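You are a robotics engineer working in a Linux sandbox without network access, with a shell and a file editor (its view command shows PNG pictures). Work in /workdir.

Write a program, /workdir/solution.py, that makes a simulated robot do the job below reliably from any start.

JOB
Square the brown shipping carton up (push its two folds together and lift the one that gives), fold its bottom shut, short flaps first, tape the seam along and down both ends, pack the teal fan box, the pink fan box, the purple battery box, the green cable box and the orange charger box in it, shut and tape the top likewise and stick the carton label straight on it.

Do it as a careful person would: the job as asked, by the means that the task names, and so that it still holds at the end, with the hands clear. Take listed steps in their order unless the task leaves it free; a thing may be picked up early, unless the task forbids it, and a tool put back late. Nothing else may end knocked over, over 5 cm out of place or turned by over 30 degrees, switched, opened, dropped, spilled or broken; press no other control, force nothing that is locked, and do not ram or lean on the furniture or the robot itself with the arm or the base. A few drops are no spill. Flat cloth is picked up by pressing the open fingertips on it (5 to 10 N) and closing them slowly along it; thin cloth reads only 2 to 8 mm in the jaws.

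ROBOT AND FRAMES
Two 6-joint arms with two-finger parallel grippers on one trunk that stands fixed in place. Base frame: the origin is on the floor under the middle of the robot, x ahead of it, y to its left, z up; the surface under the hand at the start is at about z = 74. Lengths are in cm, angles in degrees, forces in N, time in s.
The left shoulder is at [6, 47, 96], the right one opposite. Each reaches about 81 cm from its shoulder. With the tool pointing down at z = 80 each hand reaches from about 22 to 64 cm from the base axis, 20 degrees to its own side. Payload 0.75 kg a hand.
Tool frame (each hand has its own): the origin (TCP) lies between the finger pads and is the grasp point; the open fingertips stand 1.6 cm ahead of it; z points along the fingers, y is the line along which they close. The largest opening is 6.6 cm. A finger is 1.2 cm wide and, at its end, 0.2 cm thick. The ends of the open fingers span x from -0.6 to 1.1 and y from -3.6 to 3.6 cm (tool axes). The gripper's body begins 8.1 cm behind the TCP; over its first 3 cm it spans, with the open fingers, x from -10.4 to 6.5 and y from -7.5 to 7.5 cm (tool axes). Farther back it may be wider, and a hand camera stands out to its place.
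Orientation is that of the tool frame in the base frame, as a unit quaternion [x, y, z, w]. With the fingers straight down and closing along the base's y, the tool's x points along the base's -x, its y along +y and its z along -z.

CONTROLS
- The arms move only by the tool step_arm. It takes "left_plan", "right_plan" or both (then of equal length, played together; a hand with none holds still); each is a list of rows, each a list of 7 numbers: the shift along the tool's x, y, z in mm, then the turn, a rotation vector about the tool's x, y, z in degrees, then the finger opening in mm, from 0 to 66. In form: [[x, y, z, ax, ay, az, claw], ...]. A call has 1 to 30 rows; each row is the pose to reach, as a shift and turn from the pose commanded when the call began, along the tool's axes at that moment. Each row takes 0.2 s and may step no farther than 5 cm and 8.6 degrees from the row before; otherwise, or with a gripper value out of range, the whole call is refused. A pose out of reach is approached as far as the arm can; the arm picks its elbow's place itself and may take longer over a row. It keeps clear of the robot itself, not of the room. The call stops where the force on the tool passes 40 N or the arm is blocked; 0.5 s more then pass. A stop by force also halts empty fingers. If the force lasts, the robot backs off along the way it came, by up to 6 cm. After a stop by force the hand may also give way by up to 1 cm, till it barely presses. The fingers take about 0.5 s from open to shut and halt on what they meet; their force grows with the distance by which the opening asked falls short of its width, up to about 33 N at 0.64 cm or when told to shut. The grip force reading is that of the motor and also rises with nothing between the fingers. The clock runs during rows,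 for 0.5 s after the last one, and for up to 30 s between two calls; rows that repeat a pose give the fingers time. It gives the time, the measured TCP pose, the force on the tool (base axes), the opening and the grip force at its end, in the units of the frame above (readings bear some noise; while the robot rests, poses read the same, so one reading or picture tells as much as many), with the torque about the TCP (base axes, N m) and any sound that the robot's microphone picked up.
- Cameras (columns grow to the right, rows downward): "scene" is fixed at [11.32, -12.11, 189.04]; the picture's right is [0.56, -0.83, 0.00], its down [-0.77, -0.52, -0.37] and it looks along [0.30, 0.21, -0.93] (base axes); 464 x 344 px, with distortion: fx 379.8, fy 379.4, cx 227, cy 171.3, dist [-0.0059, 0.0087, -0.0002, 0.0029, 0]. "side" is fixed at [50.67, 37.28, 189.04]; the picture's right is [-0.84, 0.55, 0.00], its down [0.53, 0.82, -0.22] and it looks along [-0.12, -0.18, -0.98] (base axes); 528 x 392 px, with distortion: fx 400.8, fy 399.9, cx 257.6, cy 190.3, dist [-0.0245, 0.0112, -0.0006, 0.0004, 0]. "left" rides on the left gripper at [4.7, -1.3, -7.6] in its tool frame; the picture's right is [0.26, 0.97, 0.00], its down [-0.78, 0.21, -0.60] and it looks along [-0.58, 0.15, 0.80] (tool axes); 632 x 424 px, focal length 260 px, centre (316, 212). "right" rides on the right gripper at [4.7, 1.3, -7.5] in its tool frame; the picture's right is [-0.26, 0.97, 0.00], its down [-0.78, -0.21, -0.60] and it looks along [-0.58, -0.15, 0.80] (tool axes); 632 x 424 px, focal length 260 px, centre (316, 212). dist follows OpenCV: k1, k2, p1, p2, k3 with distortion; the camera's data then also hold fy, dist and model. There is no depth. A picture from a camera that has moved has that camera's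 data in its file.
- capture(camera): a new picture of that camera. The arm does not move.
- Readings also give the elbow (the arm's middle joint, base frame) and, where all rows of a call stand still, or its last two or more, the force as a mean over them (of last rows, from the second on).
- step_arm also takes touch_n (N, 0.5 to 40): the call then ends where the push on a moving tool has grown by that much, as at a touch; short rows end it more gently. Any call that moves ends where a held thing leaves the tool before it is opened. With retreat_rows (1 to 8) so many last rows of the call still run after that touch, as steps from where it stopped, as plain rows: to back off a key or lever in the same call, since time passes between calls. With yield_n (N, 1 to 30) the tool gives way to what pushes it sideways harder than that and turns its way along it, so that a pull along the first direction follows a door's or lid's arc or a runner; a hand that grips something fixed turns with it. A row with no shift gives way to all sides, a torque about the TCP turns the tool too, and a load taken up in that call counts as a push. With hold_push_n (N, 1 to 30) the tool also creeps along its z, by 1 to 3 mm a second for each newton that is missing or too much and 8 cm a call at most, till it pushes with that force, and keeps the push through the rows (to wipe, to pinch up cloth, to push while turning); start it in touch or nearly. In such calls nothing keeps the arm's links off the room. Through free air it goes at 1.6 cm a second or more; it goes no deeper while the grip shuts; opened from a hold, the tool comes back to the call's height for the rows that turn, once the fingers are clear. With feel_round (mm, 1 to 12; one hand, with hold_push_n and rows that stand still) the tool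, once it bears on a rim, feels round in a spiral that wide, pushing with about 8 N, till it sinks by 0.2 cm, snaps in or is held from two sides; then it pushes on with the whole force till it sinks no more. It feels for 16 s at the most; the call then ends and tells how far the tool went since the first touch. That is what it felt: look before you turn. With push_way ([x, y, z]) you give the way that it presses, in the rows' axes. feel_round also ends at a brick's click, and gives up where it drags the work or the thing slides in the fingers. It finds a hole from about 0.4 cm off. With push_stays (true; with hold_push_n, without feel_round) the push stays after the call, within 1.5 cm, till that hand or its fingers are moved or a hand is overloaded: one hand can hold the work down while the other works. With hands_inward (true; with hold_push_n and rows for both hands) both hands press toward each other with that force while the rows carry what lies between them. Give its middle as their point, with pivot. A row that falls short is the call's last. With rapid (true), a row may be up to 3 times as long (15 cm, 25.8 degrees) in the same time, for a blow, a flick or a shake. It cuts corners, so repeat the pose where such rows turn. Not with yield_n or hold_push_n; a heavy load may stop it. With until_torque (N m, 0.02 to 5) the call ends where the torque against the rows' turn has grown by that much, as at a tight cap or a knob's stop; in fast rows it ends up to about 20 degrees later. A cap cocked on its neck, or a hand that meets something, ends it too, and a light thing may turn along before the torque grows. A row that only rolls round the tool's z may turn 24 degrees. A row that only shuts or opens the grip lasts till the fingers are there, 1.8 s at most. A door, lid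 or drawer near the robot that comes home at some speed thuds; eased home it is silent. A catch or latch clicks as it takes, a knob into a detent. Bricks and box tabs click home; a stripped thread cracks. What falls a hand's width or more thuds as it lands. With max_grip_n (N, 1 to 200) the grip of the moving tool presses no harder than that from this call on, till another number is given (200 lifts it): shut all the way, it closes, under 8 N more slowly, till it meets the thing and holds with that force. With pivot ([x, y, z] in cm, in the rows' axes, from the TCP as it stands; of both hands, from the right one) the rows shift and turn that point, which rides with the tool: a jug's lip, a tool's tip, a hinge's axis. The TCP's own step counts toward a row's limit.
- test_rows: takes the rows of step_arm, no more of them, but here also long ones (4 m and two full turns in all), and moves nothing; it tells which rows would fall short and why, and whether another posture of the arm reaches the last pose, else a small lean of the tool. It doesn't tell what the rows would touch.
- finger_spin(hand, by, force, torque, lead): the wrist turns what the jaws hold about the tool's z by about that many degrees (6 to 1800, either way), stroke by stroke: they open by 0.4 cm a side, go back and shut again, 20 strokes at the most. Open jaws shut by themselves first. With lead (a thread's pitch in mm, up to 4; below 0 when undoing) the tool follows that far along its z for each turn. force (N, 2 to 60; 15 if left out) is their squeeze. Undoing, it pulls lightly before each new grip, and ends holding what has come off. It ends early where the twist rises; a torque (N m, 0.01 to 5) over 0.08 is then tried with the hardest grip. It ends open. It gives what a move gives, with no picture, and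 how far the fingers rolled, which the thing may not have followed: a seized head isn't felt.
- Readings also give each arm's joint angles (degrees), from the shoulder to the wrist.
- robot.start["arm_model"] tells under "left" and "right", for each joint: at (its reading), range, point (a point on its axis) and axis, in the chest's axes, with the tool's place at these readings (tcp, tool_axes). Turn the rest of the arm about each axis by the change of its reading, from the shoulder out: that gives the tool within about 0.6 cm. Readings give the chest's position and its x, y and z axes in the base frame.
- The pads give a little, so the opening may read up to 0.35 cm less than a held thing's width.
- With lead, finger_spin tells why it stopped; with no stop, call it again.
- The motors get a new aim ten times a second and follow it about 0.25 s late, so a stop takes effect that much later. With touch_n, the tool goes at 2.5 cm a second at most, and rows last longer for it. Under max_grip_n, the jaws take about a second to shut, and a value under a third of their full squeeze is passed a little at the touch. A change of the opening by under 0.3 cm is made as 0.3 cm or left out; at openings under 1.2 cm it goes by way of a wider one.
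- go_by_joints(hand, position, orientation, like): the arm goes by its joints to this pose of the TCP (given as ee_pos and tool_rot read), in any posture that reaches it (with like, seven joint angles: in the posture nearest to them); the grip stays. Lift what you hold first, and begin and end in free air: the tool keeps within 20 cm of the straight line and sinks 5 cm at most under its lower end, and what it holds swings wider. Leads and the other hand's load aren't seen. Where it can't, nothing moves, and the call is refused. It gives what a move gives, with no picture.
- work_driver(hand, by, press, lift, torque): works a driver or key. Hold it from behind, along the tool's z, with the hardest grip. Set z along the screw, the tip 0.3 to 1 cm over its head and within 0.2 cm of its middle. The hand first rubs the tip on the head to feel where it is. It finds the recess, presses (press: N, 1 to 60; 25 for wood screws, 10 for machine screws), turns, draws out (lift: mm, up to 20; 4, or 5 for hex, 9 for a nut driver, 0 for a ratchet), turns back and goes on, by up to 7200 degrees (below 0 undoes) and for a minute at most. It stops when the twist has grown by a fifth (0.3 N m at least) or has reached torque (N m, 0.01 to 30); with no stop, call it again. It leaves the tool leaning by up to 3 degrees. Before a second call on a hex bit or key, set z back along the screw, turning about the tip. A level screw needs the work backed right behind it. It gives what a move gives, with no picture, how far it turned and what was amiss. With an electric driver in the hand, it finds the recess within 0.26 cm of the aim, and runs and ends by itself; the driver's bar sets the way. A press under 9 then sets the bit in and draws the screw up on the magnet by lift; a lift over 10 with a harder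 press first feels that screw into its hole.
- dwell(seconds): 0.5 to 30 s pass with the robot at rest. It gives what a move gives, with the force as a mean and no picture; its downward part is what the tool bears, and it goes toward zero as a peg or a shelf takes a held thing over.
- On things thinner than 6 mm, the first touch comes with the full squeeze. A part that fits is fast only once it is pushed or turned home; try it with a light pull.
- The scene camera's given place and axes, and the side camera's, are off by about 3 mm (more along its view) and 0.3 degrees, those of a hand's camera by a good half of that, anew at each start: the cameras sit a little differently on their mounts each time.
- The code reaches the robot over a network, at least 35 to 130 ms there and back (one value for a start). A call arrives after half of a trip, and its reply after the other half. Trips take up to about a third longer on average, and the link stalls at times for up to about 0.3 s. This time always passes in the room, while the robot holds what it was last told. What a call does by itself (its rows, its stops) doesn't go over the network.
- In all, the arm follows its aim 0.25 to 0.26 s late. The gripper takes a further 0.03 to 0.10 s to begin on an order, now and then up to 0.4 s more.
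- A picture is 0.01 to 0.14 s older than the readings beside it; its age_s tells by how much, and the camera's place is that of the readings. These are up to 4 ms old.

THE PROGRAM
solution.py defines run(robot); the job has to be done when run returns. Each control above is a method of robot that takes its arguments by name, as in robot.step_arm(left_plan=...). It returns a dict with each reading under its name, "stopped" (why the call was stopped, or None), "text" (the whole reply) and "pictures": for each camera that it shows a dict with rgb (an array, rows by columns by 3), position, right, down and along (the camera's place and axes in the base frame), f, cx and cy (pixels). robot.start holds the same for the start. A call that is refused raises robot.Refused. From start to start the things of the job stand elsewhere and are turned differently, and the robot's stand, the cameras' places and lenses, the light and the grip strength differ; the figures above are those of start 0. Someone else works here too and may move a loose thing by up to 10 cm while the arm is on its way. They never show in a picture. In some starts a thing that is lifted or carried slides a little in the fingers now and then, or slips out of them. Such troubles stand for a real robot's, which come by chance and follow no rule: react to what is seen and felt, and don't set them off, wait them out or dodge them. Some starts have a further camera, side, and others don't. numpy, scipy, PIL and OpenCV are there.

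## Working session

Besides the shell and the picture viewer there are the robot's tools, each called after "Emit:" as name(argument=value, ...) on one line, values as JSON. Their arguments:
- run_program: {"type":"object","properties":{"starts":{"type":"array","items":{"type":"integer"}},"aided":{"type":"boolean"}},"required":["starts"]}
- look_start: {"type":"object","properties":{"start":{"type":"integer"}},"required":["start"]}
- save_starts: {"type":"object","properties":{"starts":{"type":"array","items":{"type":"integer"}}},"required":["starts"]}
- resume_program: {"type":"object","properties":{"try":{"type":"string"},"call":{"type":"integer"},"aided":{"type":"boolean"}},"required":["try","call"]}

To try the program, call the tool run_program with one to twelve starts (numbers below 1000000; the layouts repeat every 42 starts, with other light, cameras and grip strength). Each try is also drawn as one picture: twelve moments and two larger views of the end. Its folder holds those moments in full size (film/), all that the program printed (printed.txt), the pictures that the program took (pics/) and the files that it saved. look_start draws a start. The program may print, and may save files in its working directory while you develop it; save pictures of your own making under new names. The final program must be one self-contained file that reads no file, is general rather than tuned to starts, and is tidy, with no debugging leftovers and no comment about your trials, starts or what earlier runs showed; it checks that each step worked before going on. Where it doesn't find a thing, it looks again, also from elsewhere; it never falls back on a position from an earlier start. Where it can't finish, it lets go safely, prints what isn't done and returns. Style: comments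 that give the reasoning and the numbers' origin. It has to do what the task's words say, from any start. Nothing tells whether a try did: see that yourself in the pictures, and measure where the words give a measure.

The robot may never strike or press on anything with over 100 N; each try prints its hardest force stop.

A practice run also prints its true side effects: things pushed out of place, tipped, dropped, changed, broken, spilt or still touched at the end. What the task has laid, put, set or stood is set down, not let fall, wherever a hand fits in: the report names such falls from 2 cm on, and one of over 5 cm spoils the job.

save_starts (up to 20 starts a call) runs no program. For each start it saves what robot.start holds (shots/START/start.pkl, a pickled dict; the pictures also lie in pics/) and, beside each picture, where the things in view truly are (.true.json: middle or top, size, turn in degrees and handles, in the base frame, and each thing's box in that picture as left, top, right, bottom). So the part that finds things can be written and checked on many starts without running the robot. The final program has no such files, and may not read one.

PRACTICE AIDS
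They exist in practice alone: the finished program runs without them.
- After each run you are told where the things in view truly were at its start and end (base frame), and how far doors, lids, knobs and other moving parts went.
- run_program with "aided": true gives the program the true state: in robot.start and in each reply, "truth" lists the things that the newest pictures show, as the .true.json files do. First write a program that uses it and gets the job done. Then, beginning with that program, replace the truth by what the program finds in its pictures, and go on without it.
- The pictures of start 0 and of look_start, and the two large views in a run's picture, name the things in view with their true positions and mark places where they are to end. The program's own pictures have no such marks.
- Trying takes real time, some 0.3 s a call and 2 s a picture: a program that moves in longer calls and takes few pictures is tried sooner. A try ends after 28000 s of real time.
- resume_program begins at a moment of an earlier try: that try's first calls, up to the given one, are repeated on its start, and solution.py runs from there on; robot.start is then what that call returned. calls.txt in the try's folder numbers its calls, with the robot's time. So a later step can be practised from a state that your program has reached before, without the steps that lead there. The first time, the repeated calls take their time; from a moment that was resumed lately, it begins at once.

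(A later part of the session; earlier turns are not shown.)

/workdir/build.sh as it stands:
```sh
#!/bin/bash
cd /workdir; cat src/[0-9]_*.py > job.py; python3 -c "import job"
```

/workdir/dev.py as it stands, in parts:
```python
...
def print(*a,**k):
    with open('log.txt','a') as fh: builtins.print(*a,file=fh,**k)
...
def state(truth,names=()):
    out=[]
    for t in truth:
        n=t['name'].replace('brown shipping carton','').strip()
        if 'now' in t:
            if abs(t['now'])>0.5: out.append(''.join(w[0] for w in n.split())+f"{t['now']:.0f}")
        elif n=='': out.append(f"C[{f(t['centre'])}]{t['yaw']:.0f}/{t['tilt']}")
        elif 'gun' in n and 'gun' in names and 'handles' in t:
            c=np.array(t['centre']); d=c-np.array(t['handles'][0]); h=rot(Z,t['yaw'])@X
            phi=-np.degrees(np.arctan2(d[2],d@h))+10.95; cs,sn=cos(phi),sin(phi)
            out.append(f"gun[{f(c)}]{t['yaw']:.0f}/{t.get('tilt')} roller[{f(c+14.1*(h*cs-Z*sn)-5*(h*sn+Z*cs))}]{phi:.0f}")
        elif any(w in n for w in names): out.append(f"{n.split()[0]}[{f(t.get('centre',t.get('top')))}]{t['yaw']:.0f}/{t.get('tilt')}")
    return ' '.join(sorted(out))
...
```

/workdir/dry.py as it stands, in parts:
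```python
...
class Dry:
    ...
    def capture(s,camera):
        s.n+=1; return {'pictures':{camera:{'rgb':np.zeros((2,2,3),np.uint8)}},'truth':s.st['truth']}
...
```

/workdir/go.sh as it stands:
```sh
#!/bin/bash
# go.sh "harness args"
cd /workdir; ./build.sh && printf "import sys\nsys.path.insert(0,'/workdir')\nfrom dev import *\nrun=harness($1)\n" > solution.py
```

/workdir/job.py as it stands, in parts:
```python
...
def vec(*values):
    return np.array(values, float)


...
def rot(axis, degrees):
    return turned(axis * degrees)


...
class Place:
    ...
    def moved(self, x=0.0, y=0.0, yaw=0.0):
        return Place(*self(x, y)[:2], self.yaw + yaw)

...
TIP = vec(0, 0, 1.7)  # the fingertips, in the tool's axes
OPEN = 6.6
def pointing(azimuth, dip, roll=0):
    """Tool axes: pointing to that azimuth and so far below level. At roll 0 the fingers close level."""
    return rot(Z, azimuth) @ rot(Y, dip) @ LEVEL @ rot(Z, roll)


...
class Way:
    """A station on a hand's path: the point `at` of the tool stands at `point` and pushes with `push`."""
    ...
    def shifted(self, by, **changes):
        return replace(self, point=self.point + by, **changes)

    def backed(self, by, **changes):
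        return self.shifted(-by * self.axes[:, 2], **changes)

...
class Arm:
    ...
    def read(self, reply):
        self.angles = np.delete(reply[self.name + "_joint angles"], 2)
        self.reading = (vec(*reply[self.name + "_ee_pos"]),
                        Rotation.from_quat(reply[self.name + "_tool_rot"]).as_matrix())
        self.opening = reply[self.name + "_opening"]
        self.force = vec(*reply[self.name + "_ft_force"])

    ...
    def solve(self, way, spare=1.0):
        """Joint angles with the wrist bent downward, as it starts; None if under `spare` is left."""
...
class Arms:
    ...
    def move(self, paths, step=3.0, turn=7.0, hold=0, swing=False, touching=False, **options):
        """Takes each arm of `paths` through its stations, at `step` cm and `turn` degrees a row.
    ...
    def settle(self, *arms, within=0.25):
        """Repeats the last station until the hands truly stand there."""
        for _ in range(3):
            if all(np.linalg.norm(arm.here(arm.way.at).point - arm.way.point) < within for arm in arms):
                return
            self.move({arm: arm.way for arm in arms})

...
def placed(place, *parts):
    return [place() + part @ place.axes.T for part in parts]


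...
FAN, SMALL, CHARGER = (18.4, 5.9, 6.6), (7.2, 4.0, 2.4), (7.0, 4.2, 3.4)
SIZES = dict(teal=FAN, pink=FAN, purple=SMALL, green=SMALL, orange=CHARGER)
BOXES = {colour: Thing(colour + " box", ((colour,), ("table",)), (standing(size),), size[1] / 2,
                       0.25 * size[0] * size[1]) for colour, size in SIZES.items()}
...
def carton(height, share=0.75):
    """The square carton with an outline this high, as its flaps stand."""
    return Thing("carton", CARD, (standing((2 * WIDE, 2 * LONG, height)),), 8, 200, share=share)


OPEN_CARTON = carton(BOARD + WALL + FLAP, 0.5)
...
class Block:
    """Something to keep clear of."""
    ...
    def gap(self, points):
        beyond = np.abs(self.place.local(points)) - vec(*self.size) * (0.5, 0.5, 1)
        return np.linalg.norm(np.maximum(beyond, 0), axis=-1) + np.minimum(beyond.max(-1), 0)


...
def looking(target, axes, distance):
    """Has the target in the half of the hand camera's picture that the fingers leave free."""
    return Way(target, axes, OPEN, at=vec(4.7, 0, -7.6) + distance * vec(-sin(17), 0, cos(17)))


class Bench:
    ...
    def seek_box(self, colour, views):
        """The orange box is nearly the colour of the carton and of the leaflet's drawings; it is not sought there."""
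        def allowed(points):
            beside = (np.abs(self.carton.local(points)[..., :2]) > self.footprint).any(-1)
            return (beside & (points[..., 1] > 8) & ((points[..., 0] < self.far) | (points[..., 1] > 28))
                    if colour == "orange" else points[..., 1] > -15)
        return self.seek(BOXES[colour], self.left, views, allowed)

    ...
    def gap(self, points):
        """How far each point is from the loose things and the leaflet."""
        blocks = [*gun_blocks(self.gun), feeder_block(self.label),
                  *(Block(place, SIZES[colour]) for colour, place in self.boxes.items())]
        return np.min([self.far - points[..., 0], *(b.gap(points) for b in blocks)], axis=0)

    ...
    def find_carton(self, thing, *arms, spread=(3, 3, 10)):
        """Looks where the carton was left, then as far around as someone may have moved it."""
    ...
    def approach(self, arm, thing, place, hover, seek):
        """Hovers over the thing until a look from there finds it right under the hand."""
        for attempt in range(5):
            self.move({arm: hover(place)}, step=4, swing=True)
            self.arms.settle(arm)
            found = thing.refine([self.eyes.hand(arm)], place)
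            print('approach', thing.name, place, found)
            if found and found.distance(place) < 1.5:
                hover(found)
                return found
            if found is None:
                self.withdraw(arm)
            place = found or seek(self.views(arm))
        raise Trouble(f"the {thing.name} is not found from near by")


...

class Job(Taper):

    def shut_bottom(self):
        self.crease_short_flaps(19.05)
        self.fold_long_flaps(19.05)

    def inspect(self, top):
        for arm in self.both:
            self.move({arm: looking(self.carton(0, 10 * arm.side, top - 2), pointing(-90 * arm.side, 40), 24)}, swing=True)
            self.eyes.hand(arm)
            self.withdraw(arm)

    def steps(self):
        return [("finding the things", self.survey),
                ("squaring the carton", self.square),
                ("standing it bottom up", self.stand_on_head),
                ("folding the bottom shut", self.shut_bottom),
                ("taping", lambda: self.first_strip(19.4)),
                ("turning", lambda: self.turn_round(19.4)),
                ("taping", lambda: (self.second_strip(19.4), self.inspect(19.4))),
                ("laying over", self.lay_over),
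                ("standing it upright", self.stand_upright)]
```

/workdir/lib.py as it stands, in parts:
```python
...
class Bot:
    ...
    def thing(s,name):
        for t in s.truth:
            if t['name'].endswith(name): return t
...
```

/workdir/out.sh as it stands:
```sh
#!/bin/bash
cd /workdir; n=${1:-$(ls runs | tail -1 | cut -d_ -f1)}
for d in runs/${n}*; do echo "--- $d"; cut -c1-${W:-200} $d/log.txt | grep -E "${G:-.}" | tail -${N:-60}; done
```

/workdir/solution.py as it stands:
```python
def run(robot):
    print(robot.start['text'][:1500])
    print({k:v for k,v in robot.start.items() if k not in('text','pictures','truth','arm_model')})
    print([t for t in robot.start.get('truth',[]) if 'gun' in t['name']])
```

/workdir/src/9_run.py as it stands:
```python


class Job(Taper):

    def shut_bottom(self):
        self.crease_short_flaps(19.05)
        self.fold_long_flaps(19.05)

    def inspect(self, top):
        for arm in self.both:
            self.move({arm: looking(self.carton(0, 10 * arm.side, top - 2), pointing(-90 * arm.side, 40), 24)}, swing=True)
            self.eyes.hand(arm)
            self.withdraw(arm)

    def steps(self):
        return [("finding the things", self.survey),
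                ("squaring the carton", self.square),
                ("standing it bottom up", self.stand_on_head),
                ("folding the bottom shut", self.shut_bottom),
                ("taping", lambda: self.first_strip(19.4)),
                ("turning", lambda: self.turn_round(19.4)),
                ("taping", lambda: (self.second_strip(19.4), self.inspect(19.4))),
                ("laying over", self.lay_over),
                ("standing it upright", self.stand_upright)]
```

Emit:
resume_program(try="084_start13", call=121, aided=true)

```text
start 13: the program ran to its end; ended at 201 s after 0 calls; force stops 0; side effects: set carton back bottom is still touched; set carton front bottom is still touched; set gun is still touched; picture: runs/085_start13/film.png
truly, at the start (base frame, cm): brown shipping carton middle [31.7, 21.4, 74.2], turned -85.0 degrees; teal fan box middle [54.3, 35.9, 77.3], turned 176.0 degrees; brown shipping carton inside top [27.3, 21.0, 83.3], turned -85.0 degrees; pink fan box middle [52.5, 50.7, 77.3], turned -108.0 degrees; purple battery box middle [24.6, 47.3, 75.2], turned 79.0 degrees; green cable box middle [35.6, 38.8, 75.2], turned -166.0 degrees; orange charger box middle [32.9, 48.0, 75.7], turned -128.0 degrees; carton label middle [59.6, -34.6, 81.5], turned -96.0 degrees; brown shipping carton back wall middle [33.1, 3.4, 75.2], turned to 178.0 degrees (shut 90.0, open 0.0); brown shipping carton back bottom flap middle [23.5, 2.7, 75.2], turned to 0.0 degrees (shut 90.0, open 0.0); brown shipping carton right wall middle [33.4, -0.1, 74.5], turned to 2.0 degrees (shut 90.0, open 0.0); brown shipping carton right bottom flap middle [24.2, -0.8, 74.5], turned to -0.0 degrees (shut 90.0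, open 0.0); brown shipping carton back top flap middle [42.7, 4.2, 75.2], turned to 0.0 degrees (shut 90.0, open 0.0); brown shipping carton right top flap middle [42.6, 0.7, 74.5], turned to -0.0 degrees (shut 90.0, open 0.0); brown shipping carton front bottom flap middle [22.1, 20.6, 74.2], turned to 0.0 degrees (shut 90.0, open 0.0); brown shipping carton left wall middle [31.4, 24.9, 74.9], turned to 2.0 degrees (shut 90.0, open 0.0)
truly, at the end (base frame, cm): brown shipping carton middle [25.0, 3.8, 88.1], turned -83.0 degrees; teal fan box middle [54.6, 35.8, 77.3], turned 177.0 degrees; brown shipping carton inside top [34.1, 4.9, 92.6], turned -83.0 degrees; pink fan box middle [52.5, 50.7, 77.3], turned -108.0 degrees; purple battery box middle [24.6, 47.3, 75.2], turned 79.0 degrees; green cable box middle [35.6, 38.8, 75.2], turned -166.0 degrees; orange charger box middle [32.9, 48.0, 75.7], turned -128.0 degrees; carton label middle [59.6, -34.6, 81.5], turned -96.0 degrees; brown shipping carton left bottom flap middle [33.0, 12.6, 92.8], turned to 90.0 degrees (shut 90.0, open 0.0); brown shipping carton left wall middle [32.6, 17.2, 88.1], turned to 88.1 degrees (shut 90.0, open 0.0); brown shipping carton front bottom flap middle [29.5, 4.3, 93.2], turned to 90.3 degrees (shut 90.0, open 0.0); brown shipping carton back bottom flap middle [38.8, 4.9, 93.2], turned to 90.3 degrees (shut 90.0, open 0.0); red tape gun middle [45.3, -27.3, 87.1], turned 11.0 degrees; brown shipping carton back wall middle [43.3, 5.4, 88.1], turned to 91.9 degrees (shut 90.0, open 0.0); brown shipping carton right bottom flap middle [35.3, -3.4, 92.8], turned to 90.0 degrees (shut 90.0, open 0.0); brown shipping carton back top flap middle [43.2, 5.4, 78.5], turned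 to 1.6 degrees (shut 90.0, open 0.0)
truly, parts that move: brown shipping carton back wall turns from 90 (shut) to 0 (open) degrees: 178 at the start, 91.9 to 178 on the way, 91.9 at the end; brown shipping carton back bottom flap turns from 90 (shut) to 0 (open) degrees: 0 at the start, 0 to 90.3 on the way, 90.3 at the end; brown shipping carton right wall turns from 90 (shut) to 0 (open) degrees: 2 at the start, 2 to 88 on the way, 88 at the end; brown shipping carton right bottom flap turns from 90 (shut) to 0 (open) degrees: -0 at the start, -0 to 90 on the way, 90 at the end; brown shipping carton back top flap turns from 90 (shut) to 0 (open) degrees: 0 at the start, 0 to 1.6 on the way, 1.6 at the end; brown shipping carton right top flap turns from 90 (shut) to 0 (open) degrees: -0 at the start, -0 to -0 on the way, -0 at the end; brown shipping carton front bottom flap turns from 90 (shut) to 0 (open) degrees: 0 at the start, 0 to 90.3 on the way, 90.3 at the end; brown shipping carton left wall turns from 90 (shut) to 0 (open) degrees: 2 at the start, 2 to 88.1 on the way, 88.1 at the end
clock: 200.9
left_ee_pos: [33.04, 12.49, 94.78]
left_tool_rot: [0.688, 0.637, -0.25, 0.243]
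left_ft_force: [-1.8, 1.8, 20.0]
left_moment: [0.01, 0.09, -0.21]
left_opening: 6.59
left_grasp_force: 0.0
left_joint angles: [37.7, 6.4, 0.0, 114.2, 49.3, 45.2, -88.3]
left_elbow: [13.3, 41.31, 125.2]
right_ee_pos: [38.67, -29.32, 94.59]
right_tool_rot: [-0.125, 0.931, 0.029, 0.342]
right_ft_force: [3.9, 3.0, -5.5]
right_moment: [-0.21, 0.39, -0.06]
right_opening: 2.19
right_grasp_force: 33.4
right_joint angles: [36.4, -11.0, 0.0, 134.9, -40.3, 23.6, 53.6]
right_elbow: [6.09, -46.89, 126.6]
right joints allow a turn about the tool's z of: [120.0, -230.0]
chest position: [-0.02, -0.02, 96.01]
chest axes: [[1.0, 0.0, 0.0002], [0.0, 1.0, 0.0001], [-0.0002, -0.0001, 1.0]]
{'stopped': None, 'clock': 200.9, 'left_ee_pos': [33.04, 12.49, 94.78], 'left_tool_rot': [0.688, 0.637, -0.25, 0.243], 'left_ft_force': [-1.8, 1.8, 20.0], 'left_moment': [0.01, 0.09, -0.21], 'left_opening': 6.59, 'left_grasp_force': 0.0, 'left_joint angles': [37.7, 6.4, 0.0, 114.2, 49.3, 45.2, -88.3], 'left_elbow': [13.3, 41.31, 125.2], 'right_ee_pos': [38.67, -29.32, 94.59], 'right_tool_rot': [-0.125, 0.931, 0.029, 0.342], 'right_ft_force': [3.9, 3.0, -5.5], 'right_moment': [-0.21, 0.39, -0.06], 'right_opening': 2.19, 'right_grasp_force': 33.4, 'right_joint angles': [36.4, -11.0, 0.0, 134.9, -40.3, 23.6, 53.6], 'right_elbow': [6.09, -46.89, 126.6], "right joints allow a turn about the tool's z of": [120.0, -230.0], 'chest position': [-0.02, -0.02, 96.01], 'chest axes': [[1.0, 0.0, 0.0002], [0.0, 1.0, 0.0001], [-0.0002, -0.0001, 1.0]]}
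[{'name': 'red tape gun', 'centre': [45.3, -27.2, 87.1], 'size': [30.7, 12.5, 5.8], 'yaw': 11.0, 'tilt': 50, 'foot_top_z': [73.5, 100.7], 'handles': [[39.7, -30.1, 94.2]]}]
```

```bash
cd /workdir; ./go.sh "4,8,ckpt='081',peek=(8,),log=(4,6,7,8),cams=('scene',),names=('gun',),every=lambda w:'strip' in w or 'go' in w or 'stand' in w"
```

```text
(no output)
```

Emit:
resume_program(try="081_start13", call=112, aided=true)

```text
start 13: the program ran to its end; ended at 393 s after 136 calls; force stops 0; side effects: none; picture: runs/086_start13/film.png
truly, at the start (base frame, cm): brown shipping carton middle [31.7, 21.4, 74.2], turned -85.0 degrees; teal fan box middle [54.3, 35.9, 77.3], turned 176.0 degrees; brown shipping carton inside top [27.3, 21.0, 83.3], turned -85.0 degrees; pink fan box middle [52.5, 50.7, 77.3], turned -108.0 degrees; purple battery box middle [24.6, 47.3, 75.2], turned 79.0 degrees; green cable box middle [35.6, 38.8, 75.2], turned -166.0 degrees; orange charger box middle [32.9, 48.0, 75.7], turned -128.0 degrees; carton label middle [59.6, -34.6, 81.5], turned -96.0 degrees; brown shipping carton back wall middle [33.1, 3.4, 75.2], turned to 178.0 degrees (shut 90.0, open 0.0); brown shipping carton back bottom flap middle [23.5, 2.7, 75.2], turned to 0.0 degrees (shut 90.0, open 0.0); brown shipping carton right wall middle [33.4, -0.1, 74.5], turned to 2.0 degrees (shut 90.0, open 0.0); brown shipping carton right bottom flap middle [24.2, -0.8, 74.5], turned to -0.0 degrees (shut 90.0, open 0.0); brown shipping carton back top flap middle [42.7, 4.2, 75.2], turned to 0.0 degrees (shut 90.0, open 0.0); brown shipping carton right top flap middle [42.6, 0.7, 74.5], turned to -0.0 degrees (shut 90.0, open 0.0); brown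 shipping carton front bottom flap middle [22.1, 20.6, 74.2], turned to 0.0 degrees (shut 90.0, open 0.0); brown shipping carton left wall middle [31.4, 24.9, 74.9], turned to 2.0 degrees (shut 90.0, open 0.0)
truly, at the end (base frame, cm): brown shipping carton middle [24.5, 3.9, 79.2], turned 90.0 degrees; teal fan box middle [54.6, 35.8, 77.3], turned 177.0 degrees; brown shipping carton inside top [33.7, 3.9, 74.8], turned 90.0 degrees; pink fan box middle [52.5, 50.7, 77.3], turned -108.0 degrees; purple battery box middle [24.6, 47.3, 75.2], turned 79.0 degrees; green cable box middle [35.6, 38.8, 75.2], turned -166.0 degrees; orange charger box middle [32.9, 48.0, 75.7], turned -128.0 degrees; carton label middle [59.6, -34.6, 81.5], turned -96.0 degrees; brown shipping carton right top flap middle [33.6, 16.9, 88.5], turned to -0.6 degrees (shut 90.0, open 0.0); brown shipping carton left top flap middle [33.7, -8.5, 88.5], turned to -0.6 degrees (shut 90.0, open 0.0); brown shipping carton front top flap middle [24.4, 3.9, 88.9], turned to -1.4 degrees (shut 90.0, open 0.0); brown shipping carton right wall middle [33.6, 16.9, 79.2], turned to 88.2 degrees (shut 90.0, open 0.0); brown shipping carton left wall middle [33.7, -8.5, 79.2], turned to 88.2 degrees (shut 90.0, open 0.0); brown shipping carton back top flap middle [43.0, 4.5, 88.9], turned to -1.5 degrees (shut 90.0, open 0.0); red tape gun middle [39.6, -28.4, 76.9], turned 11.0 degrees; brown shipping carton right bottom flap middle [33.8, 12.3, 74.6], turned to 89.9 degrees (shut 90.0, open 0.0)
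truly, parts that move: brown shipping carton back wall turns from 90 (shut) to 0 (open) degrees: 178 at the start, 91.8 to 178 on the way, 91.8 at the end; brown shipping carton back bottom flap turns from 90 (shut) to 0 (open) degrees: 0 at the start, 0 to 90.3 on the way, 90.1 at the end; brown shipping carton right wall turns from 90 (shut) to 0 (open) degrees: 2 at the start, 2 to 88.2 on the way, 88.2 at the end; brown shipping carton right bottom flap turns from 90 (shut) to 0 (open) degrees: -0 at the start, -0 to 90 on the way, 89.9 at the end; brown shipping carton back top flap turns from 90 (shut) to 0 (open) degrees: 0 at the start, -1.5 to 2.3 on the way, -1.5 at the end; brown shipping carton right top flap turns from 90 (shut) to 0 (open) degrees: -0 at the start, -1.3 to -0 on the way, -0.6 at the end; brown shipping carton front bottom flap turns from 90 (shut) to 0 (open) degrees: 0 at the start, 0 to 90.3 on the way, 90.2 at the end; brown shipping carton left wall turns from 90 (shut) to 0 (open) degrees: 2 at the start, 2 to 88.2 on the way, 88.2 at the end
```

```bash
cd /workdir; W=230 N=70 ./out.sh 086 | sed -E 's/ (bbf|fbf|lbf|rbf)90//g; s/ (lw|rw)88//g; s/ bw92//; s/np.float64//g' | cut -c1-175
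```

```text
--- runs/086_start13
approach tape gun Place(x=(39.009174110021746), y=(-28.484836025364334), yaw=(10.920523117639647)) Place(x=(38.92692343601437), y=(-28.494633529512573), yaw=(10.813581180
#123 lay_strip:1228 R p[36.3 -15.6 98.4] e[0.1 -0.2 -0.1] F[-4 -2 -7] o2.2 | C[25.0 3.8 88.1]-83/90 btf2 gun[36.5 -19.8 111.3]93/88 roller[36.2 -14.8 97.2]51
#124 lay_strip:1229 R p[33.2 7.6 97.4] e[-0.7 0.1 -0.1] F[-3 -3 -7] o2.2 | C[25.0 3.8 88.1]-83/90 btf2 gun[33.5 2.1 110.0]94/89 roller[33.1 8.4 96.4]46
   ! 127 {'heard': 'rip'}
#127 lay_strip:1231 R p[33.6 5.2 93.8] e[0.4 -0.2 0.1] F[4 4 6] o2.3 | C[25.0 3.8 88.1]-83/90 btf2 gun[33.7 0.3 107.3]92/87 roller[33.4 8.2 94.6]39
   ! 128 {'heard': 'rip'}
#128 lay_strip:1232 R p[34.7 -1.3 93.8] e[0.8 -0.7 0.1] F[2 2 8] o2.3 | C[25.0 3.8 88.1]-83/90 btf2 gun[34.7 -6.0 107.3]91/87 roller[34.6 1.8 94.5]39
   ! 129 {'heard': 'rip, rip'}
#129 lay_strip:1233 R p[35.1 -10.9 93.4] e[0.3 -0.9 -0.3] F[0 -0 6] o2.3 | C[25.0 3.8 88.1]-83/90 btf2 gun[35.5 -17.4 106.0]92/88 roller[35.2 -7.9 94.4]31
#130 lay_strip:1234 R p[36.0 -12.3 94.2] e[0.3 -0.9 -0.7] F[-1 2 -4] o2.2 | C[25.1 3.8 88.1]-83/90 btf2 gun[36.5 -20.3 104.6]94/89 roller[35.9 -12.0 92.2]37
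   ! 131 {'heard': 'rip'}
#131 lay_strip:1235 R p[35.3 -9.2 93.4] e[-0.0 -0.1 0.2] F[5 -6 -2] o2.3 | C[25.1 3.8 88.1]-83/90 btf2 gun[35.9 -17.8 102.9]94/89 roller[35.3 -9.6 90.4]37
   ! 132 {'heard': 'rip'}
#132 lay_strip:1236 R p[35.3 -9.3 87.8] e[0.0 -0.2 -0.1] F[2 -6 0] o2.3 | C[25.1 3.8 88.1]-83/90 btf2 gun[35.8 -17.8 97.4]94/89 roller[35.2 -9.7 84.9]37
#133 lay_strip:1237 R p[35.8 -11.5 88.0] e[0.2 0.2 0.6] F[-5 -6 -1] o2.3 | C[25.1 3.8 88.1]-83/90 btf2 gun[35.6 -13.3 100.8]90/88 roller[35.6 -13.4 85.8]71
   ! 134 {'heard': 'snap'}
#134 lay_strip:1238 R p[36.5 -18.4 87.3] e[0.0 -0.0 -0.1] F[6 2 -2] o2.3 | C[25.1 3.8 88.1]-83/90 btf2 gun[36.5 -20.0 100.2]91/88 roller[36.5 -20.4 85.2]72
#135 lay_strip:1239 R p[36.3 -18.3 87.4] e[-0.2 0.1 0.0] F[-4 -2 -6] o2.3 | C[25.1 3.8 88.1]-83/90 btf2 gun[35.9 -18.8 100.4]88/88 roller[35.8 -20.5 85.5]77
== 4 taping: call 147 t=245 cpu=1 carton 34.2 4.4 6 | C[24.9 3.9 88.1]-83/90
== 5 turning: call 174 t=280 cpu=1 carton 34.3 3.9 1 | C[43.4 4.4 88.1]93/90
#175 second_strip:1279 L e[0.0 0.1 -0.2] F[2 0 2] o6.6 | C[43.4 4.4 88.1]93/90
#176 second_strip:1280 L e[0.1 -0.2 0.5] F[-2 0 23] o6.6 | C[43.5 4.4 88.1]93/90
approach tape gun Place(x=(38.92692343601437), y=(-28.494633529512573), yaw=(10.813581180644348)) Place(x=(39.0783967320097), y=(-28.540850366368772), yaw=(10.45999903118
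#183 lay_strip:1228 R p[34.8 -16.1 98.2] e[0.1 -0.1 -0.3] F[-4 -0 -7] o2.2 | C[43.5 4.4 88.1]93/90 gun[34.9 -20.4 111.1]94/91 roller[34.5 -15.3 97.1]50
#184 lay_strip:1229 R p[33.3 12.2 97.6] e[-0.8 0.3 0.1] F[-3 -5 -7] o2.2 | C[43.5 4.4 88.1]93/90 gun[33.3 6.8 109.8]95/92 roller[32.8 12.8 96.1]47
   ! 188 {'heard': 'rip'}
#188 lay_strip:1231 R p[33.7 9.6 94.0] e[0.4 -0.3 0.3] F[3 4 6] o2.2 | C[43.5 4.4 88.1]93/90 gun[33.4 4.9 107.4]92/90 roller[33.1 12.7 94.6]39
   ! 189 {'heard': 'rip, rip'}
#189 lay_strip:1232 R p[33.9 -1.9 93.9] e[0.4 -0.8 0.2] F[2 3 6] o2.3 | C[43.5 4.4 88.1]93/90 gun[33.8 -6.4 107.3]91/89 roller[33.7 1.4 94.5]39
   ! 190 {'heard': 'rip, rip'}
#190 lay_strip:1233 R p[34.0 -11.1 93.6] e[0.1 -0.5 -0.1] F[4 3 4] o2.3 | C[43.5 4.4 88.1]93/90 gun[34.0 -17.5 106.0]92/89 roller[33.7 -8.1 94.4]31
#191 lay_strip:1234 R p[34.7 -12.6 94.6] e[0.1 -0.6 -0.3] F[-1 0 -2] o2.2 | C[43.5 4.4 88.1]93/90 gun[34.9 -20.5 105.2]92/90 roller[34.6 -11.6 93.2]34
   ! 192 {'heard': 'rip'}
#192 lay_strip:1235 R p[34.3 -9.4 93.7] e[-0.1 0.3 0.5] F[0 -5 -1] o2.3 | C[43.5 4.9 88.6]93/90 gun[34.7 -18.0 103.2]91/90 roller[34.6 -9.5 90.9]36
   ! 193 {'heard': 'rip'}
#193 lay_strip:1236 R p[34.4 -9.8 88.0] e[0.1 -0.1 0.1] F[1 -9 0] o2.3 | C[43.5 4.5 88.3]93/90 gun[34.7 -18.2 97.5]90/89 roller[34.7 -10.0 85.0]37
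#194 lay_strip:1237 R p[34.4 -11.8 88.2] e[-0.1 0.4 0.8] F[-4 -8 -2] o2.2 | C[43.5 4.4 88.1]93/90 gun[34.7 -13.7 100.9]91/90 roller[34.7 -13.6 85.9]70
   ! 195 {'heard': 'snap'}
#195 lay_strip:1238 R p[35.0 -18.9 88.0] e[0.2 0.2 0.6] F[5 2 -2] o2.3 | C[43.5 4.4 88.1]93/90 gun[35.3 -20.6 100.6]90/89 roller[35.3 -20.8 85.6]71
#196 lay_strip:1239 R p[34.7 -19.1 87.4] e[-0.1 -0.1 0.0] F[-3 -2 -6] o2.3 | C[43.5 4.4 88.1]93/90 gun[35.1 -19.6 100.2]92/90 roller[35.2 -21.2 85.3]77
== 6 taping: call 214 t=350 cpu=0 carton 34.2 4.2 2 | C[43.3 4.7 88.1]93/90
#215 go:1067 L e[0.3 -0.0 0.0] F[1 -1 2] o6.6 R e[-0.1 0.1 -0.2] F[0 0 2] o6.6 | C[43.3 4.7 88.1]93/90
#216 go:1067 L e[-0.0 0.0 -0.1] F[-2 0 3] o6.6 R e[-0.1 -0.1 0.1] F[-2 -1 2] o6.6 | C[43.3 4.7 88.1]93/90
#217 go:1067 L e[-0.1 -0.2 0.1] F[-1 12 -5] o6.6 R e[0.1 0.2 -0.0] F[0 -13 -3] o6.6 | C[43.4 4.8 88.2]94/90
#218 go:1067 L e[-0.2 -0.3 -0.0] F[1 7 -5] o6.6 R e[-0.1 0.2 -0.4] F[4 -6 -6] o6.6 | C[43.3 4.7 90.7]94/89
#219 go:1067 L e[0.3 0.2 0.1] F[-3 12 1] o6.6 R e[0.2 -0.0 -0.2] F[-3 -13 2] o6.5 | C[31.4 4.1 77.4]91/11 btf1
#220 go:1067 L e[0.4 0.2 0.7] F[-2 10 8] o6.6 R e[0.5 0.1 0.9] F[-4 -13 10] o6.6 | C[31.8 3.8 75.1]91/10
#221 go:1067 L e[0.1 -0.0 0.0] F[4 -1 -4] o6.6 R e[0.1 0.2 -0.3] F[3 2 -3] o6.6 | C[33.1 3.8 74.2]87/0
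#222 go:1067 L e[-0.2 0.1 -0.1] F[0 -0 -4] o6.6 R e[-0.2 0.0 -0.2] F[0 0 -3] o6.6 | C[33.1 3.8 74.2]87/0 btf1
== 7 laying over: call 227 t=371 cpu=0 carton 32.9 3.7 -3 | C[33.1 3.8 74.2]87/0 btf1
#229 go:1032 L e[-0.1 -0.1 -0.3] F[0 -1 1] o5.0 R e[-0.1 0.2 -0.0] F[2 -3 2] o5.0 | C[33.1 3.8 74.2]87/0 btf1
#231 go:1032 L e[0.1 0.1 0.1] F[1 2 2] o5.0 R e[-0.1 -0.1 -0.0] F[1 -3 2] o5.0 | C[33.1 3.8 74.2]87/0 btf1 ftf1
#233 go:1032 L e[-0.0 -0.1 -0.0] F[-1 -1 0] o5.0 R e[0.0 0.1 -0.2] F[-1 4 -4] o5.0 | C[33.1 3.8 74.2]87/0 btf1 ftf1
#235 stand_up:1038 L e[-0.0 -0.2 -0.0] F[0 -0 1] o0.2 R e[0.1 0.1 -0.1] F[-1 2 -0] o0.2 | C[33.0 3.5 74.2]88/0 btf1 ftf1 ltf-1 rtf-1
#237 go:1032 L e[0.1 0.0 0.3] F[-2 1 4] o0.3 R e[-0.3 0.1 0.1] F[-4 -3 1] o0.2 | C[24.8 4.0 79.2]90/87 ftf-1 ltf-2 rtf-1
#239 go:1032 L e[0.2 0.0 0.2] F[2 -2 11] o0.2 R e[-0.1 0.2 0.1] F[1 4 12] o0.2 | C[24.5 3.9 79.2]90/90 ftf-1 ltf-1 rtf-1
#241 stand_up:1042 L e[-0.1 0.1 -0.6] F[3 -1 2] o3.9 R e[0.2 -0.2 -0.3] F[0 1 3] o4.0 | C[24.5 3.9 79.2]90/90 btf-1 ftf-1 ltf-1 rtf-1
#243 stand_up:1043 L e[-0.0 0.0 -0.3] F[2 -4 -1] o3.9 R e[0.1 -0.1 -0.3] F[4 5 0] o4.0 | C[24.5 3.9 79.2]90/90 btf-2 ftf-1 ltf-1 rtf-1
== 8 standing it upright: call 248 t=393 cpu=0 carton 33.7 4.0 -0 | C[24.5 3.9 79.2]90/90 btf-2 ftf-1 gun[39.6 -28.4 76.9]11/0 roller[52.3 -25.9 69.3]11 ltf-1 rtf-1
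```

View /workdir/runs/086_start13/peek0.png

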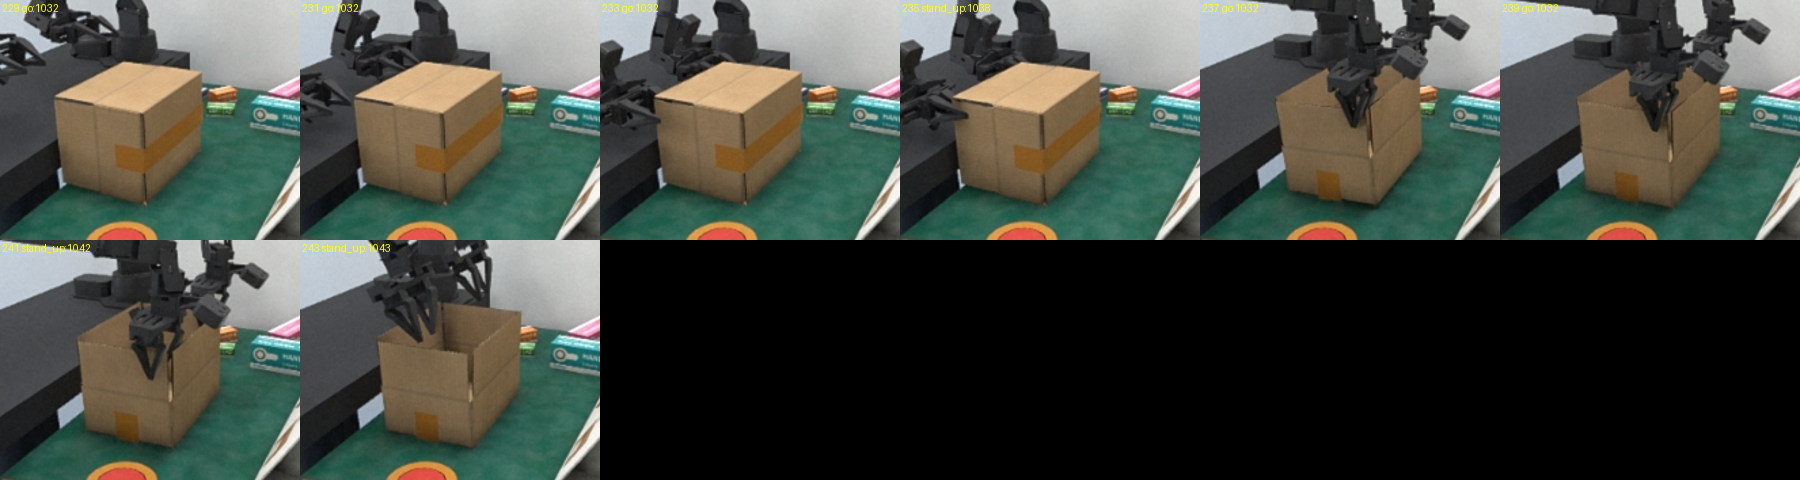

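```bash
cd /workdir; cat > src/8_pack.py <<'E'


# ---------------------------------------------------------------------------------------------
# Packing
# ---------------------------------------------------------------------------------------------

FLOOR = 0.75  # the folded bottom flaps
SHELF = FLOOR + FAN[2]


@dataclass(frozen=True)
class Berth:
    """How a box is gripped, and where the middle of its bottom goes in the carton."""
    point: np.ndarray
    axes: np.ndarray
    depth: float      # of the fingertips under the box's top
    dip: float = 90   # of the hand, along the box
    along: float = 0  # of the fingers from the box's middle


# The hand is nearly as wide as the carton, so the fans go in leaning and rock back against the long
# walls. The flat boxes lie on them, between the short flaps' ends. The charger box is too high for
# that; the fingers only just enter the gap between the fans, so it hangs from one end to reach down.
BERTHS = dict(teal=Berth(vec(5.7, 0, FLOOR + 1.0), rot(Y, -20) @ rot(Z, -90), 3.3),
              pink=Berth(vec(-5.7, 0, FLOOR + 1.0), rot(Y, 20) @ rot(Z, -90), 3.3),
              purple=Berth(vec(4.6, 0, SHELF), rot(Z, 0), 1.7, 75),
              green=Berth(vec(-4.6, 0, SHELF), rot(Z, 180), 1.7, 75),
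              orange=Berth(vec(0, 5.4, 2.3), rot(X, -25) @ rot(Z, -90), 1.2, 115, 2.3))


class Packer(Taper):

    @staticmethod
    def holding(colour, point, axes, claw=0.0):
        """The left hand with the box's bottom at this point."""
        berth = BERTHS[colour]
        grip = pointing(0, berth.dip)
        return Way(point, axes @ grip, claw, at=TIP - vec(berth.along, 0, SIZES[colour][2] - berth.depth) @ grip)

    def pick(self, colour):
        left, size = self.left, SIZES[colour]
        wide = min(size[1] + 2, OPEN)

        def facing(box):
            """Either end may point ahead; the one is taken that leaves the hand and its joints more room."""
            def room(place):
                ways = [self.holding(colour, place(0, 0, height), place.axes) for height in (0, 12)]
                angles = [left.solve(way) for way in ways]
                if any(q is None for q in angles):
                    return -1000
                return -abs(angles[0][5]) / 50
            return max((box, box.moved(yaw=180)), key=room)

        def hover(box):
            self.boxes[colour] = box = facing(box)
            return looking(box(0, 0, size[2]), box.axes @ pointing(0, BERTHS[colour].dip), 24)

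        self.approach(left, BOXES[colour], self.boxes[colour], hover, lambda views: self.seek_box(colour, views))
        box = self.boxes[colour]
        grip = self.holding(colour, box(), box.axes, wide)
        self.move({left: grip.shifted((BERTHS[colour].depth + 1.5) * Z)})
        self.arms.settle(left, within=0.12)
        self.move({left: grip}, step=1, touch_n=8)
        self.arms.grip(0, left)
        self.move({left: replace(grip, claw=0).shifted(9 * Z)}, step=2)

    def stow(self, colour):
        left, berth = self.left, BERTHS[colour]

        def station(share, height, claw=0.0):
            return self.holding(colour, self.carton(*berth.point * (share, share, 1) + height * Z),
                                self.carton.axes @ berth.axes, claw)

        self.find_carton(OPEN_CARTON, self.right)
        self.move({left: left.way.shifted(14 * Z)})
        self.move({left: station(0.6, 23.5 - berth.point[2])}, swing=True)
        self.arms.settle(left)
        self.move({left: [station(0.8, 9 - berth.point[2] * 0.7), station(1, 1.5)]}, step=2)
        self.move({left: station(1, -0.3)}, step=0.6, touching=True)
        self.arms.grip(min(SIZES[colour][1] + 0.7, OPEN), left)
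        free = left.way.backed(berth.depth + 1)
        self.move({left: free}, step=1, touching=True)
        self.move({left: Way(self.carton(0, 0, 23), self.carton.axes @ berth.axes @ pointing(0, berth.dip))})

    def pack(self, colour):
        self.pick(colour)
        self.stow(colour)
E
python3 - <<'E'
def sub(fn,a,b):
    s=open(fn).read(); assert s.count(a)==1,(fn,a,s.count(a)); open(fn,'w').write(s.replace(a,b))
sub('/workdir/src/9_run.py','Job(Taper)','Job(Packer)')
sub('/workdir/src/9_run.py','''self.stand_upright)]''','''self.stand_upright),
                *((f"packing the {colour} box", lambda colour=colour: self.pack(colour)) for colour in BOXES)]''')
sub('/workdir/src/4_bench.py',"print('approach', thing.name, place, found)","print('approach', thing.name, *(np.round(list(vars(p).values()), 2) for p in (place, found) if p))")
sub('/workdir/dev.py',"if abs(t['now'])>0.5: out","if abs(t['now'])>0.5 and not ('wall' in n and abs(t['now']-90)<3) and not ('bottom' in n and abs(t['now']-90)<1): out")
E
./go.sh "9,13,ckpt='086',peek=(9,10,11,12,13),cams=('scene',),names=('teal','pink','purple','green','orange'),size=24,every=lambda w:'stow' in w or 'pick' in w"; grep -n "" src/8_pack.py | sed -n 1p; python3 - <<'E'
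import pickle,sys
sys.path.insert(0,'/workdir')
from job import *
L=pickle.load(open('/workdir/tmp/layouts.pkl','rb'))
def outline(p,s):
    g=np.array([(x,y,1) for x in np.linspace(-s[0]/2,s[0]/2,19) for y in np.linspace(-s[1]/2,s[1]/2,7)]); return placed(p,g)[0]
m=[]
for k,l in L.items():
    r={}
    for a in SIZES:
        if l[a] is None: continue
        r[a]=min(Block(l[b],SIZES[b]).gap(outline(l[a],SIZES[a])).min() for b in SIZES if b!=a and l[b] is not None)
    m.append(min(r.values()))
print(np.round(sorted(m),1))
for a in SIZES:
    P=np.array([(l[a].x,l[a].y) for l in L.values() if l[a]]); print(a,P.min(0),P.max(0),np.hypot(*(P-(6,47)).T).min().round(),np.hypot(*(P-(6,47)).T).max().round())
E
```

```text
1:
[-2.9 -1.3 -1.   1.1  1.3  1.4  1.5  1.7  1.8  1.9  1.9  1.9  2.   2.
  2.   2.1  2.1  2.1  2.1  2.1  2.1  2.1  2.2  2.2  2.2  2.2  2.3  2.3
  2.3  2.3  2.3  2.3  2.3  2.3  2.4  2.4  2.4  2.4  2.4  2.5  2.5  2.5
  2.5  2.6  2.6  2.6  2.6  2.6  2.9  2.9  3.   3.   3.   3.1  3.3  3.4
  3.5  4.2  4.8  5.   5.1  5.1]
teal [38.69767828 22.48860227] [61.68509527 54.37655899] 34.0 59.0
pink [33.12827596 39.41456666] [62.5504975  60.07790849] 27.0 58.0
purple [23.38121923 22.67223843] [58.93173578 59.20760208] 18.0 58.0
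green [22.68338125 24.59452233] [60.64188801 59.54435608] 20.0 56.0
orange [23.11945442  6.46477656] [74.86953786 59.33641627] 17.0 79.0
```

Emit:
resume_program(try="086_start13", call=248, aided=true)

```text
start 13: the program ran to its end; ended at 413 s after 28 calls; force stops 3, the hardest at 48 N; side effects: set carton front bottom is still touched; picture: runs/087_start13/film.png
truly, at the start (base frame, cm): brown shipping carton middle [31.7, 21.4, 74.2], turned -85.0 degrees; teal fan box middle [54.3, 35.9, 77.3], turned 176.0 degrees; brown shipping carton inside top [27.3, 21.0, 83.3], turned -85.0 degrees; pink fan box middle [52.5, 50.7, 77.3], turned -108.0 degrees; purple battery box middle [24.6, 47.3, 75.2], turned 79.0 degrees; green cable box middle [35.6, 38.8, 75.2], turned -166.0 degrees; orange charger box middle [32.9, 48.0, 75.7], turned -128.0 degrees; carton label middle [59.6, -34.6, 81.5], turned -96.0 degrees; brown shipping carton back wall middle [33.1, 3.4, 75.2], turned to 178.0 degrees (shut 90.0, open 0.0); brown shipping carton back bottom flap middle [23.5, 2.7, 75.2], turned to 0.0 degrees (shut 90.0, open 0.0); brown shipping carton right wall middle [33.4, -0.1, 74.5], turned to 2.0 degrees (shut 90.0, open 0.0); brown shipping carton right bottom flap middle [24.2, -0.8, 74.5], turned to -0.0 degrees (shut 90.0, open 0.0); brown shipping carton back top flap middle [42.7, 4.2, 75.2], turned to 0.0 degrees (shut 90.0, open 0.0); brown shipping carton right top flap middle [42.6, 0.7, 74.5], turned to -0.0 degrees (shut 90.0, open 0.0); brown shipping carton front bottom flap middle [22.1, 20.6, 74.2], turned to 0.0 degrees (shut 90.0, open 0.0); brown shipping carton left wall middle [31.4, 24.9, 74.9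], turned to 2.0 degrees (shut 90.0, open 0.0)
truly, at the end (base frame, cm): brown shipping carton middle [39.7, -1.1, 88.1], turned 99.0 degrees; teal fan box middle [55.7, 28.5, 77.3], turned -151.0 degrees; pink fan box middle [54.2, 50.7, 77.3], turned -102.0 degrees; purple battery box middle [24.6, 47.3, 75.2], turned 79.0 degrees; green cable box middle [35.6, 38.8, 75.2], turned -166.0 degrees; orange charger box middle [32.9, 48.0, 75.7], turned -128.0 degrees; carton label middle [59.6, -34.6, 81.5], turned -96.0 degrees; brown shipping carton front bottom flap middle [36.5, -1.6, 96.1], turned to 53.2 degrees (shut 90.0, open 0.0); brown shipping carton right bottom flap middle [29.6, 5.5, 93.4], turned to 87.6 degrees (shut 90.0, open 0.0); brown shipping carton right wall middle [28.6, 9.9, 88.6], turned to 89.8 degrees (shut 90.0, open 0.0); brown shipping carton back bottom flap middle [25.5, -3.4, 96.9], turned to 50.1 degrees (shut 90.0, open 0.0); brown shipping carton left bottom flap middle [32.3, -10.6, 93.4], turned to 87.7 degrees (shut 90.0, open 0.0); brown shipping carton front top flap middle [38.8, -1.3, 78.5], turned to 4.9 degrees (shut 90.0, open 0.0); brown shipping carton back wall middle [21.6, -4.1, 89.1], turned to 90.2 degrees (shut 90.0, open 0.0); brown shipping carton left wall middle [32.7, -15.1, 88.6], turned to 89.8 degrees (shut 90.0, open 0.0); brown shipping carton back top flap middle [21.1, -4.2, 79.5], turned to 0.2 degrees (shut 90.0, open 0.0)
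truly, parts that move: brown shipping carton back wall turns from 90 (shut) to 0 (open) degrees: 178 at the start, 90 to 178 on the way, 90.2 at the end; brown shipping carton back bottom flap turns from 90 (shut) to 0 (open) degrees: 0 at the start, 0 to 90.3 on the way, 50.1 at the end; brown shipping carton right wall turns from 90 (shut) to 0 (open) degrees: 2 at the start, 2 to 90 on the way, 89.8 at the end; brown shipping carton right bottom flap turns from 90 (shut) to 0 (open) degrees: -0 at the start, -0 to 90 on the way, 87.6 at the end; brown shipping carton back top flap turns from 90 (shut) to 0 (open) degrees: 0 at the start, -0.7 to 2.2 on the way, 0.2 at the end; brown shipping carton right top flap turns from 90 (shut) to 0 (open) degrees: -0 at the start, -0 to -0 on the way, 0 at the end; brown shipping carton front bottom flap turns from 90 (shut) to 0 (open) degrees: 0 at the start, 0 to 90.3 on the way, 53.2 at the end; brown shipping carton left wall turns from 90 (shut) to 0 (open) degrees: 2 at the start, 2 to 89.9 on the way, 89.8 at the end
```

```bash
cd /workdir; paste <(cat runs/086_start13/calls.txt) <(cat runs/087_start13/calls.txt) | awk '{d=$2-$6; if ((d-p>0.25)||(p-d>0.25)) print; p=d}' | head; ls runs/087_start13
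```

```text
143 244.9 s step_arm	143 245.1 s step_arm
188 309.0 s step_arm	188 308.4 s step_arm
199 334.9 s step_arm	199 331.5 s step_arm
236 385.7 s step_arm	236 381.9 s step_arm
244 393.2 s step_arm	244 389.2 s step_arm
	249 392.2 s step_arm
	250 392.9 s step_arm
	251 393.7 s step_arm
	252 394.4 s step_arm
	254 396.3 s step_arm
calls.txt
film
film.png
log.txt
peek0.png
pics
printed.txt
solution.py
views.pkl
```

View /workdir/runs/087_start13/film.png

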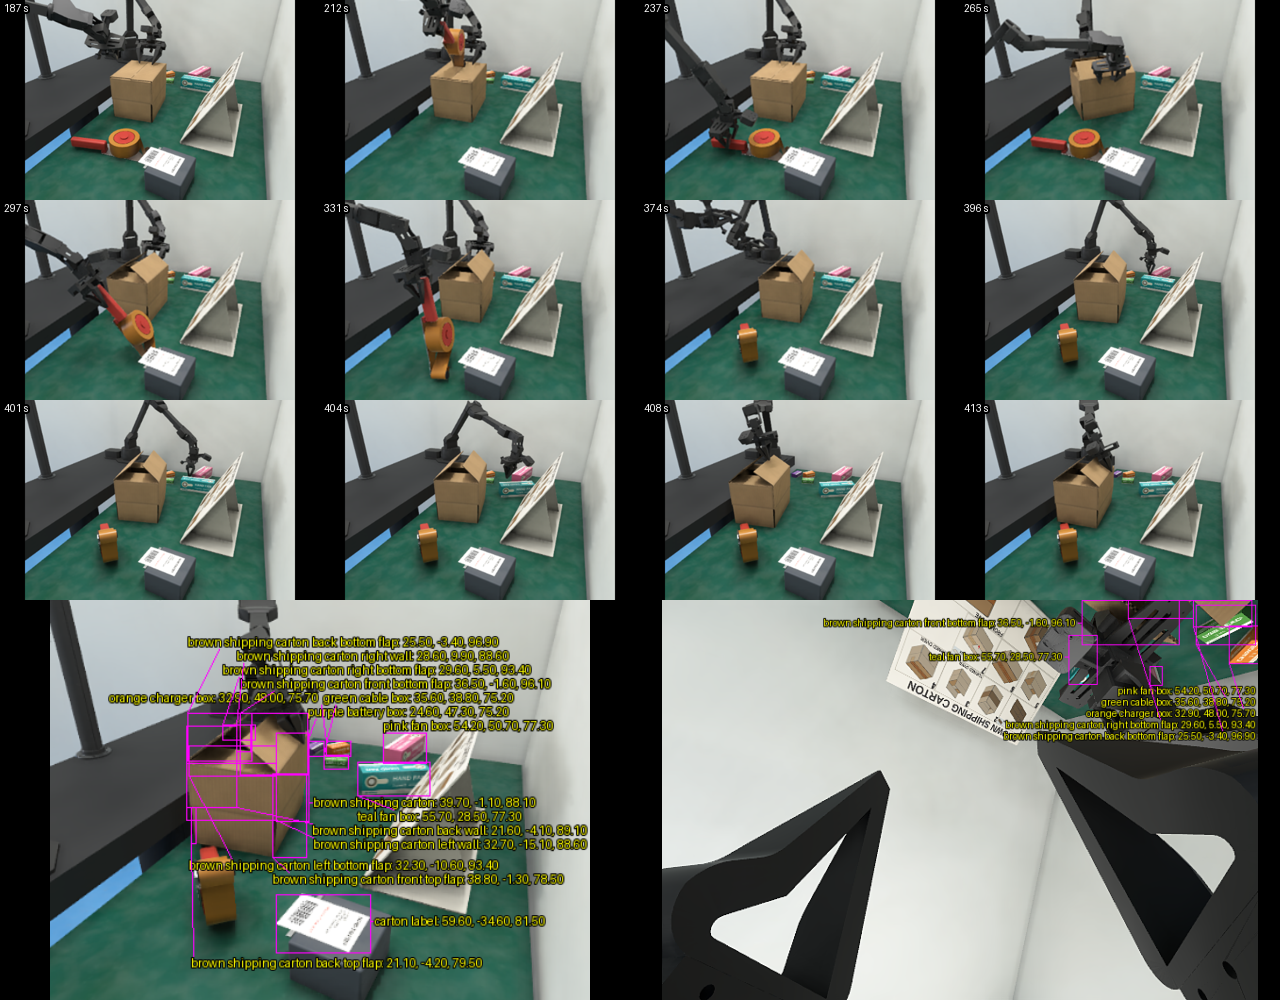

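```bash
cd /workdir; cat > solution.py <<'E'
import sys
sys.path.insert(0,'/workdir')
from dev import *
def run(robot):
    s=robot.start
    print({k:v for k,v in s.items() if k.startswith('right') or 'heard' in k or k in('clock','stopped')})
    r=robot.capture(camera='scene'); robot.capture(camera='right')
    print(state(r['truth'],('gun',)))
E
ls runs/087_start13/film | head -20
```

```text
00_187s.png
01_212s.png
02_237s.png
03_265s.png
04_297s.png
05_331s.png
06_374s.png
07_396s.png
08_401s.png
09_404s.png
10_408s.png
11_413s.png
```

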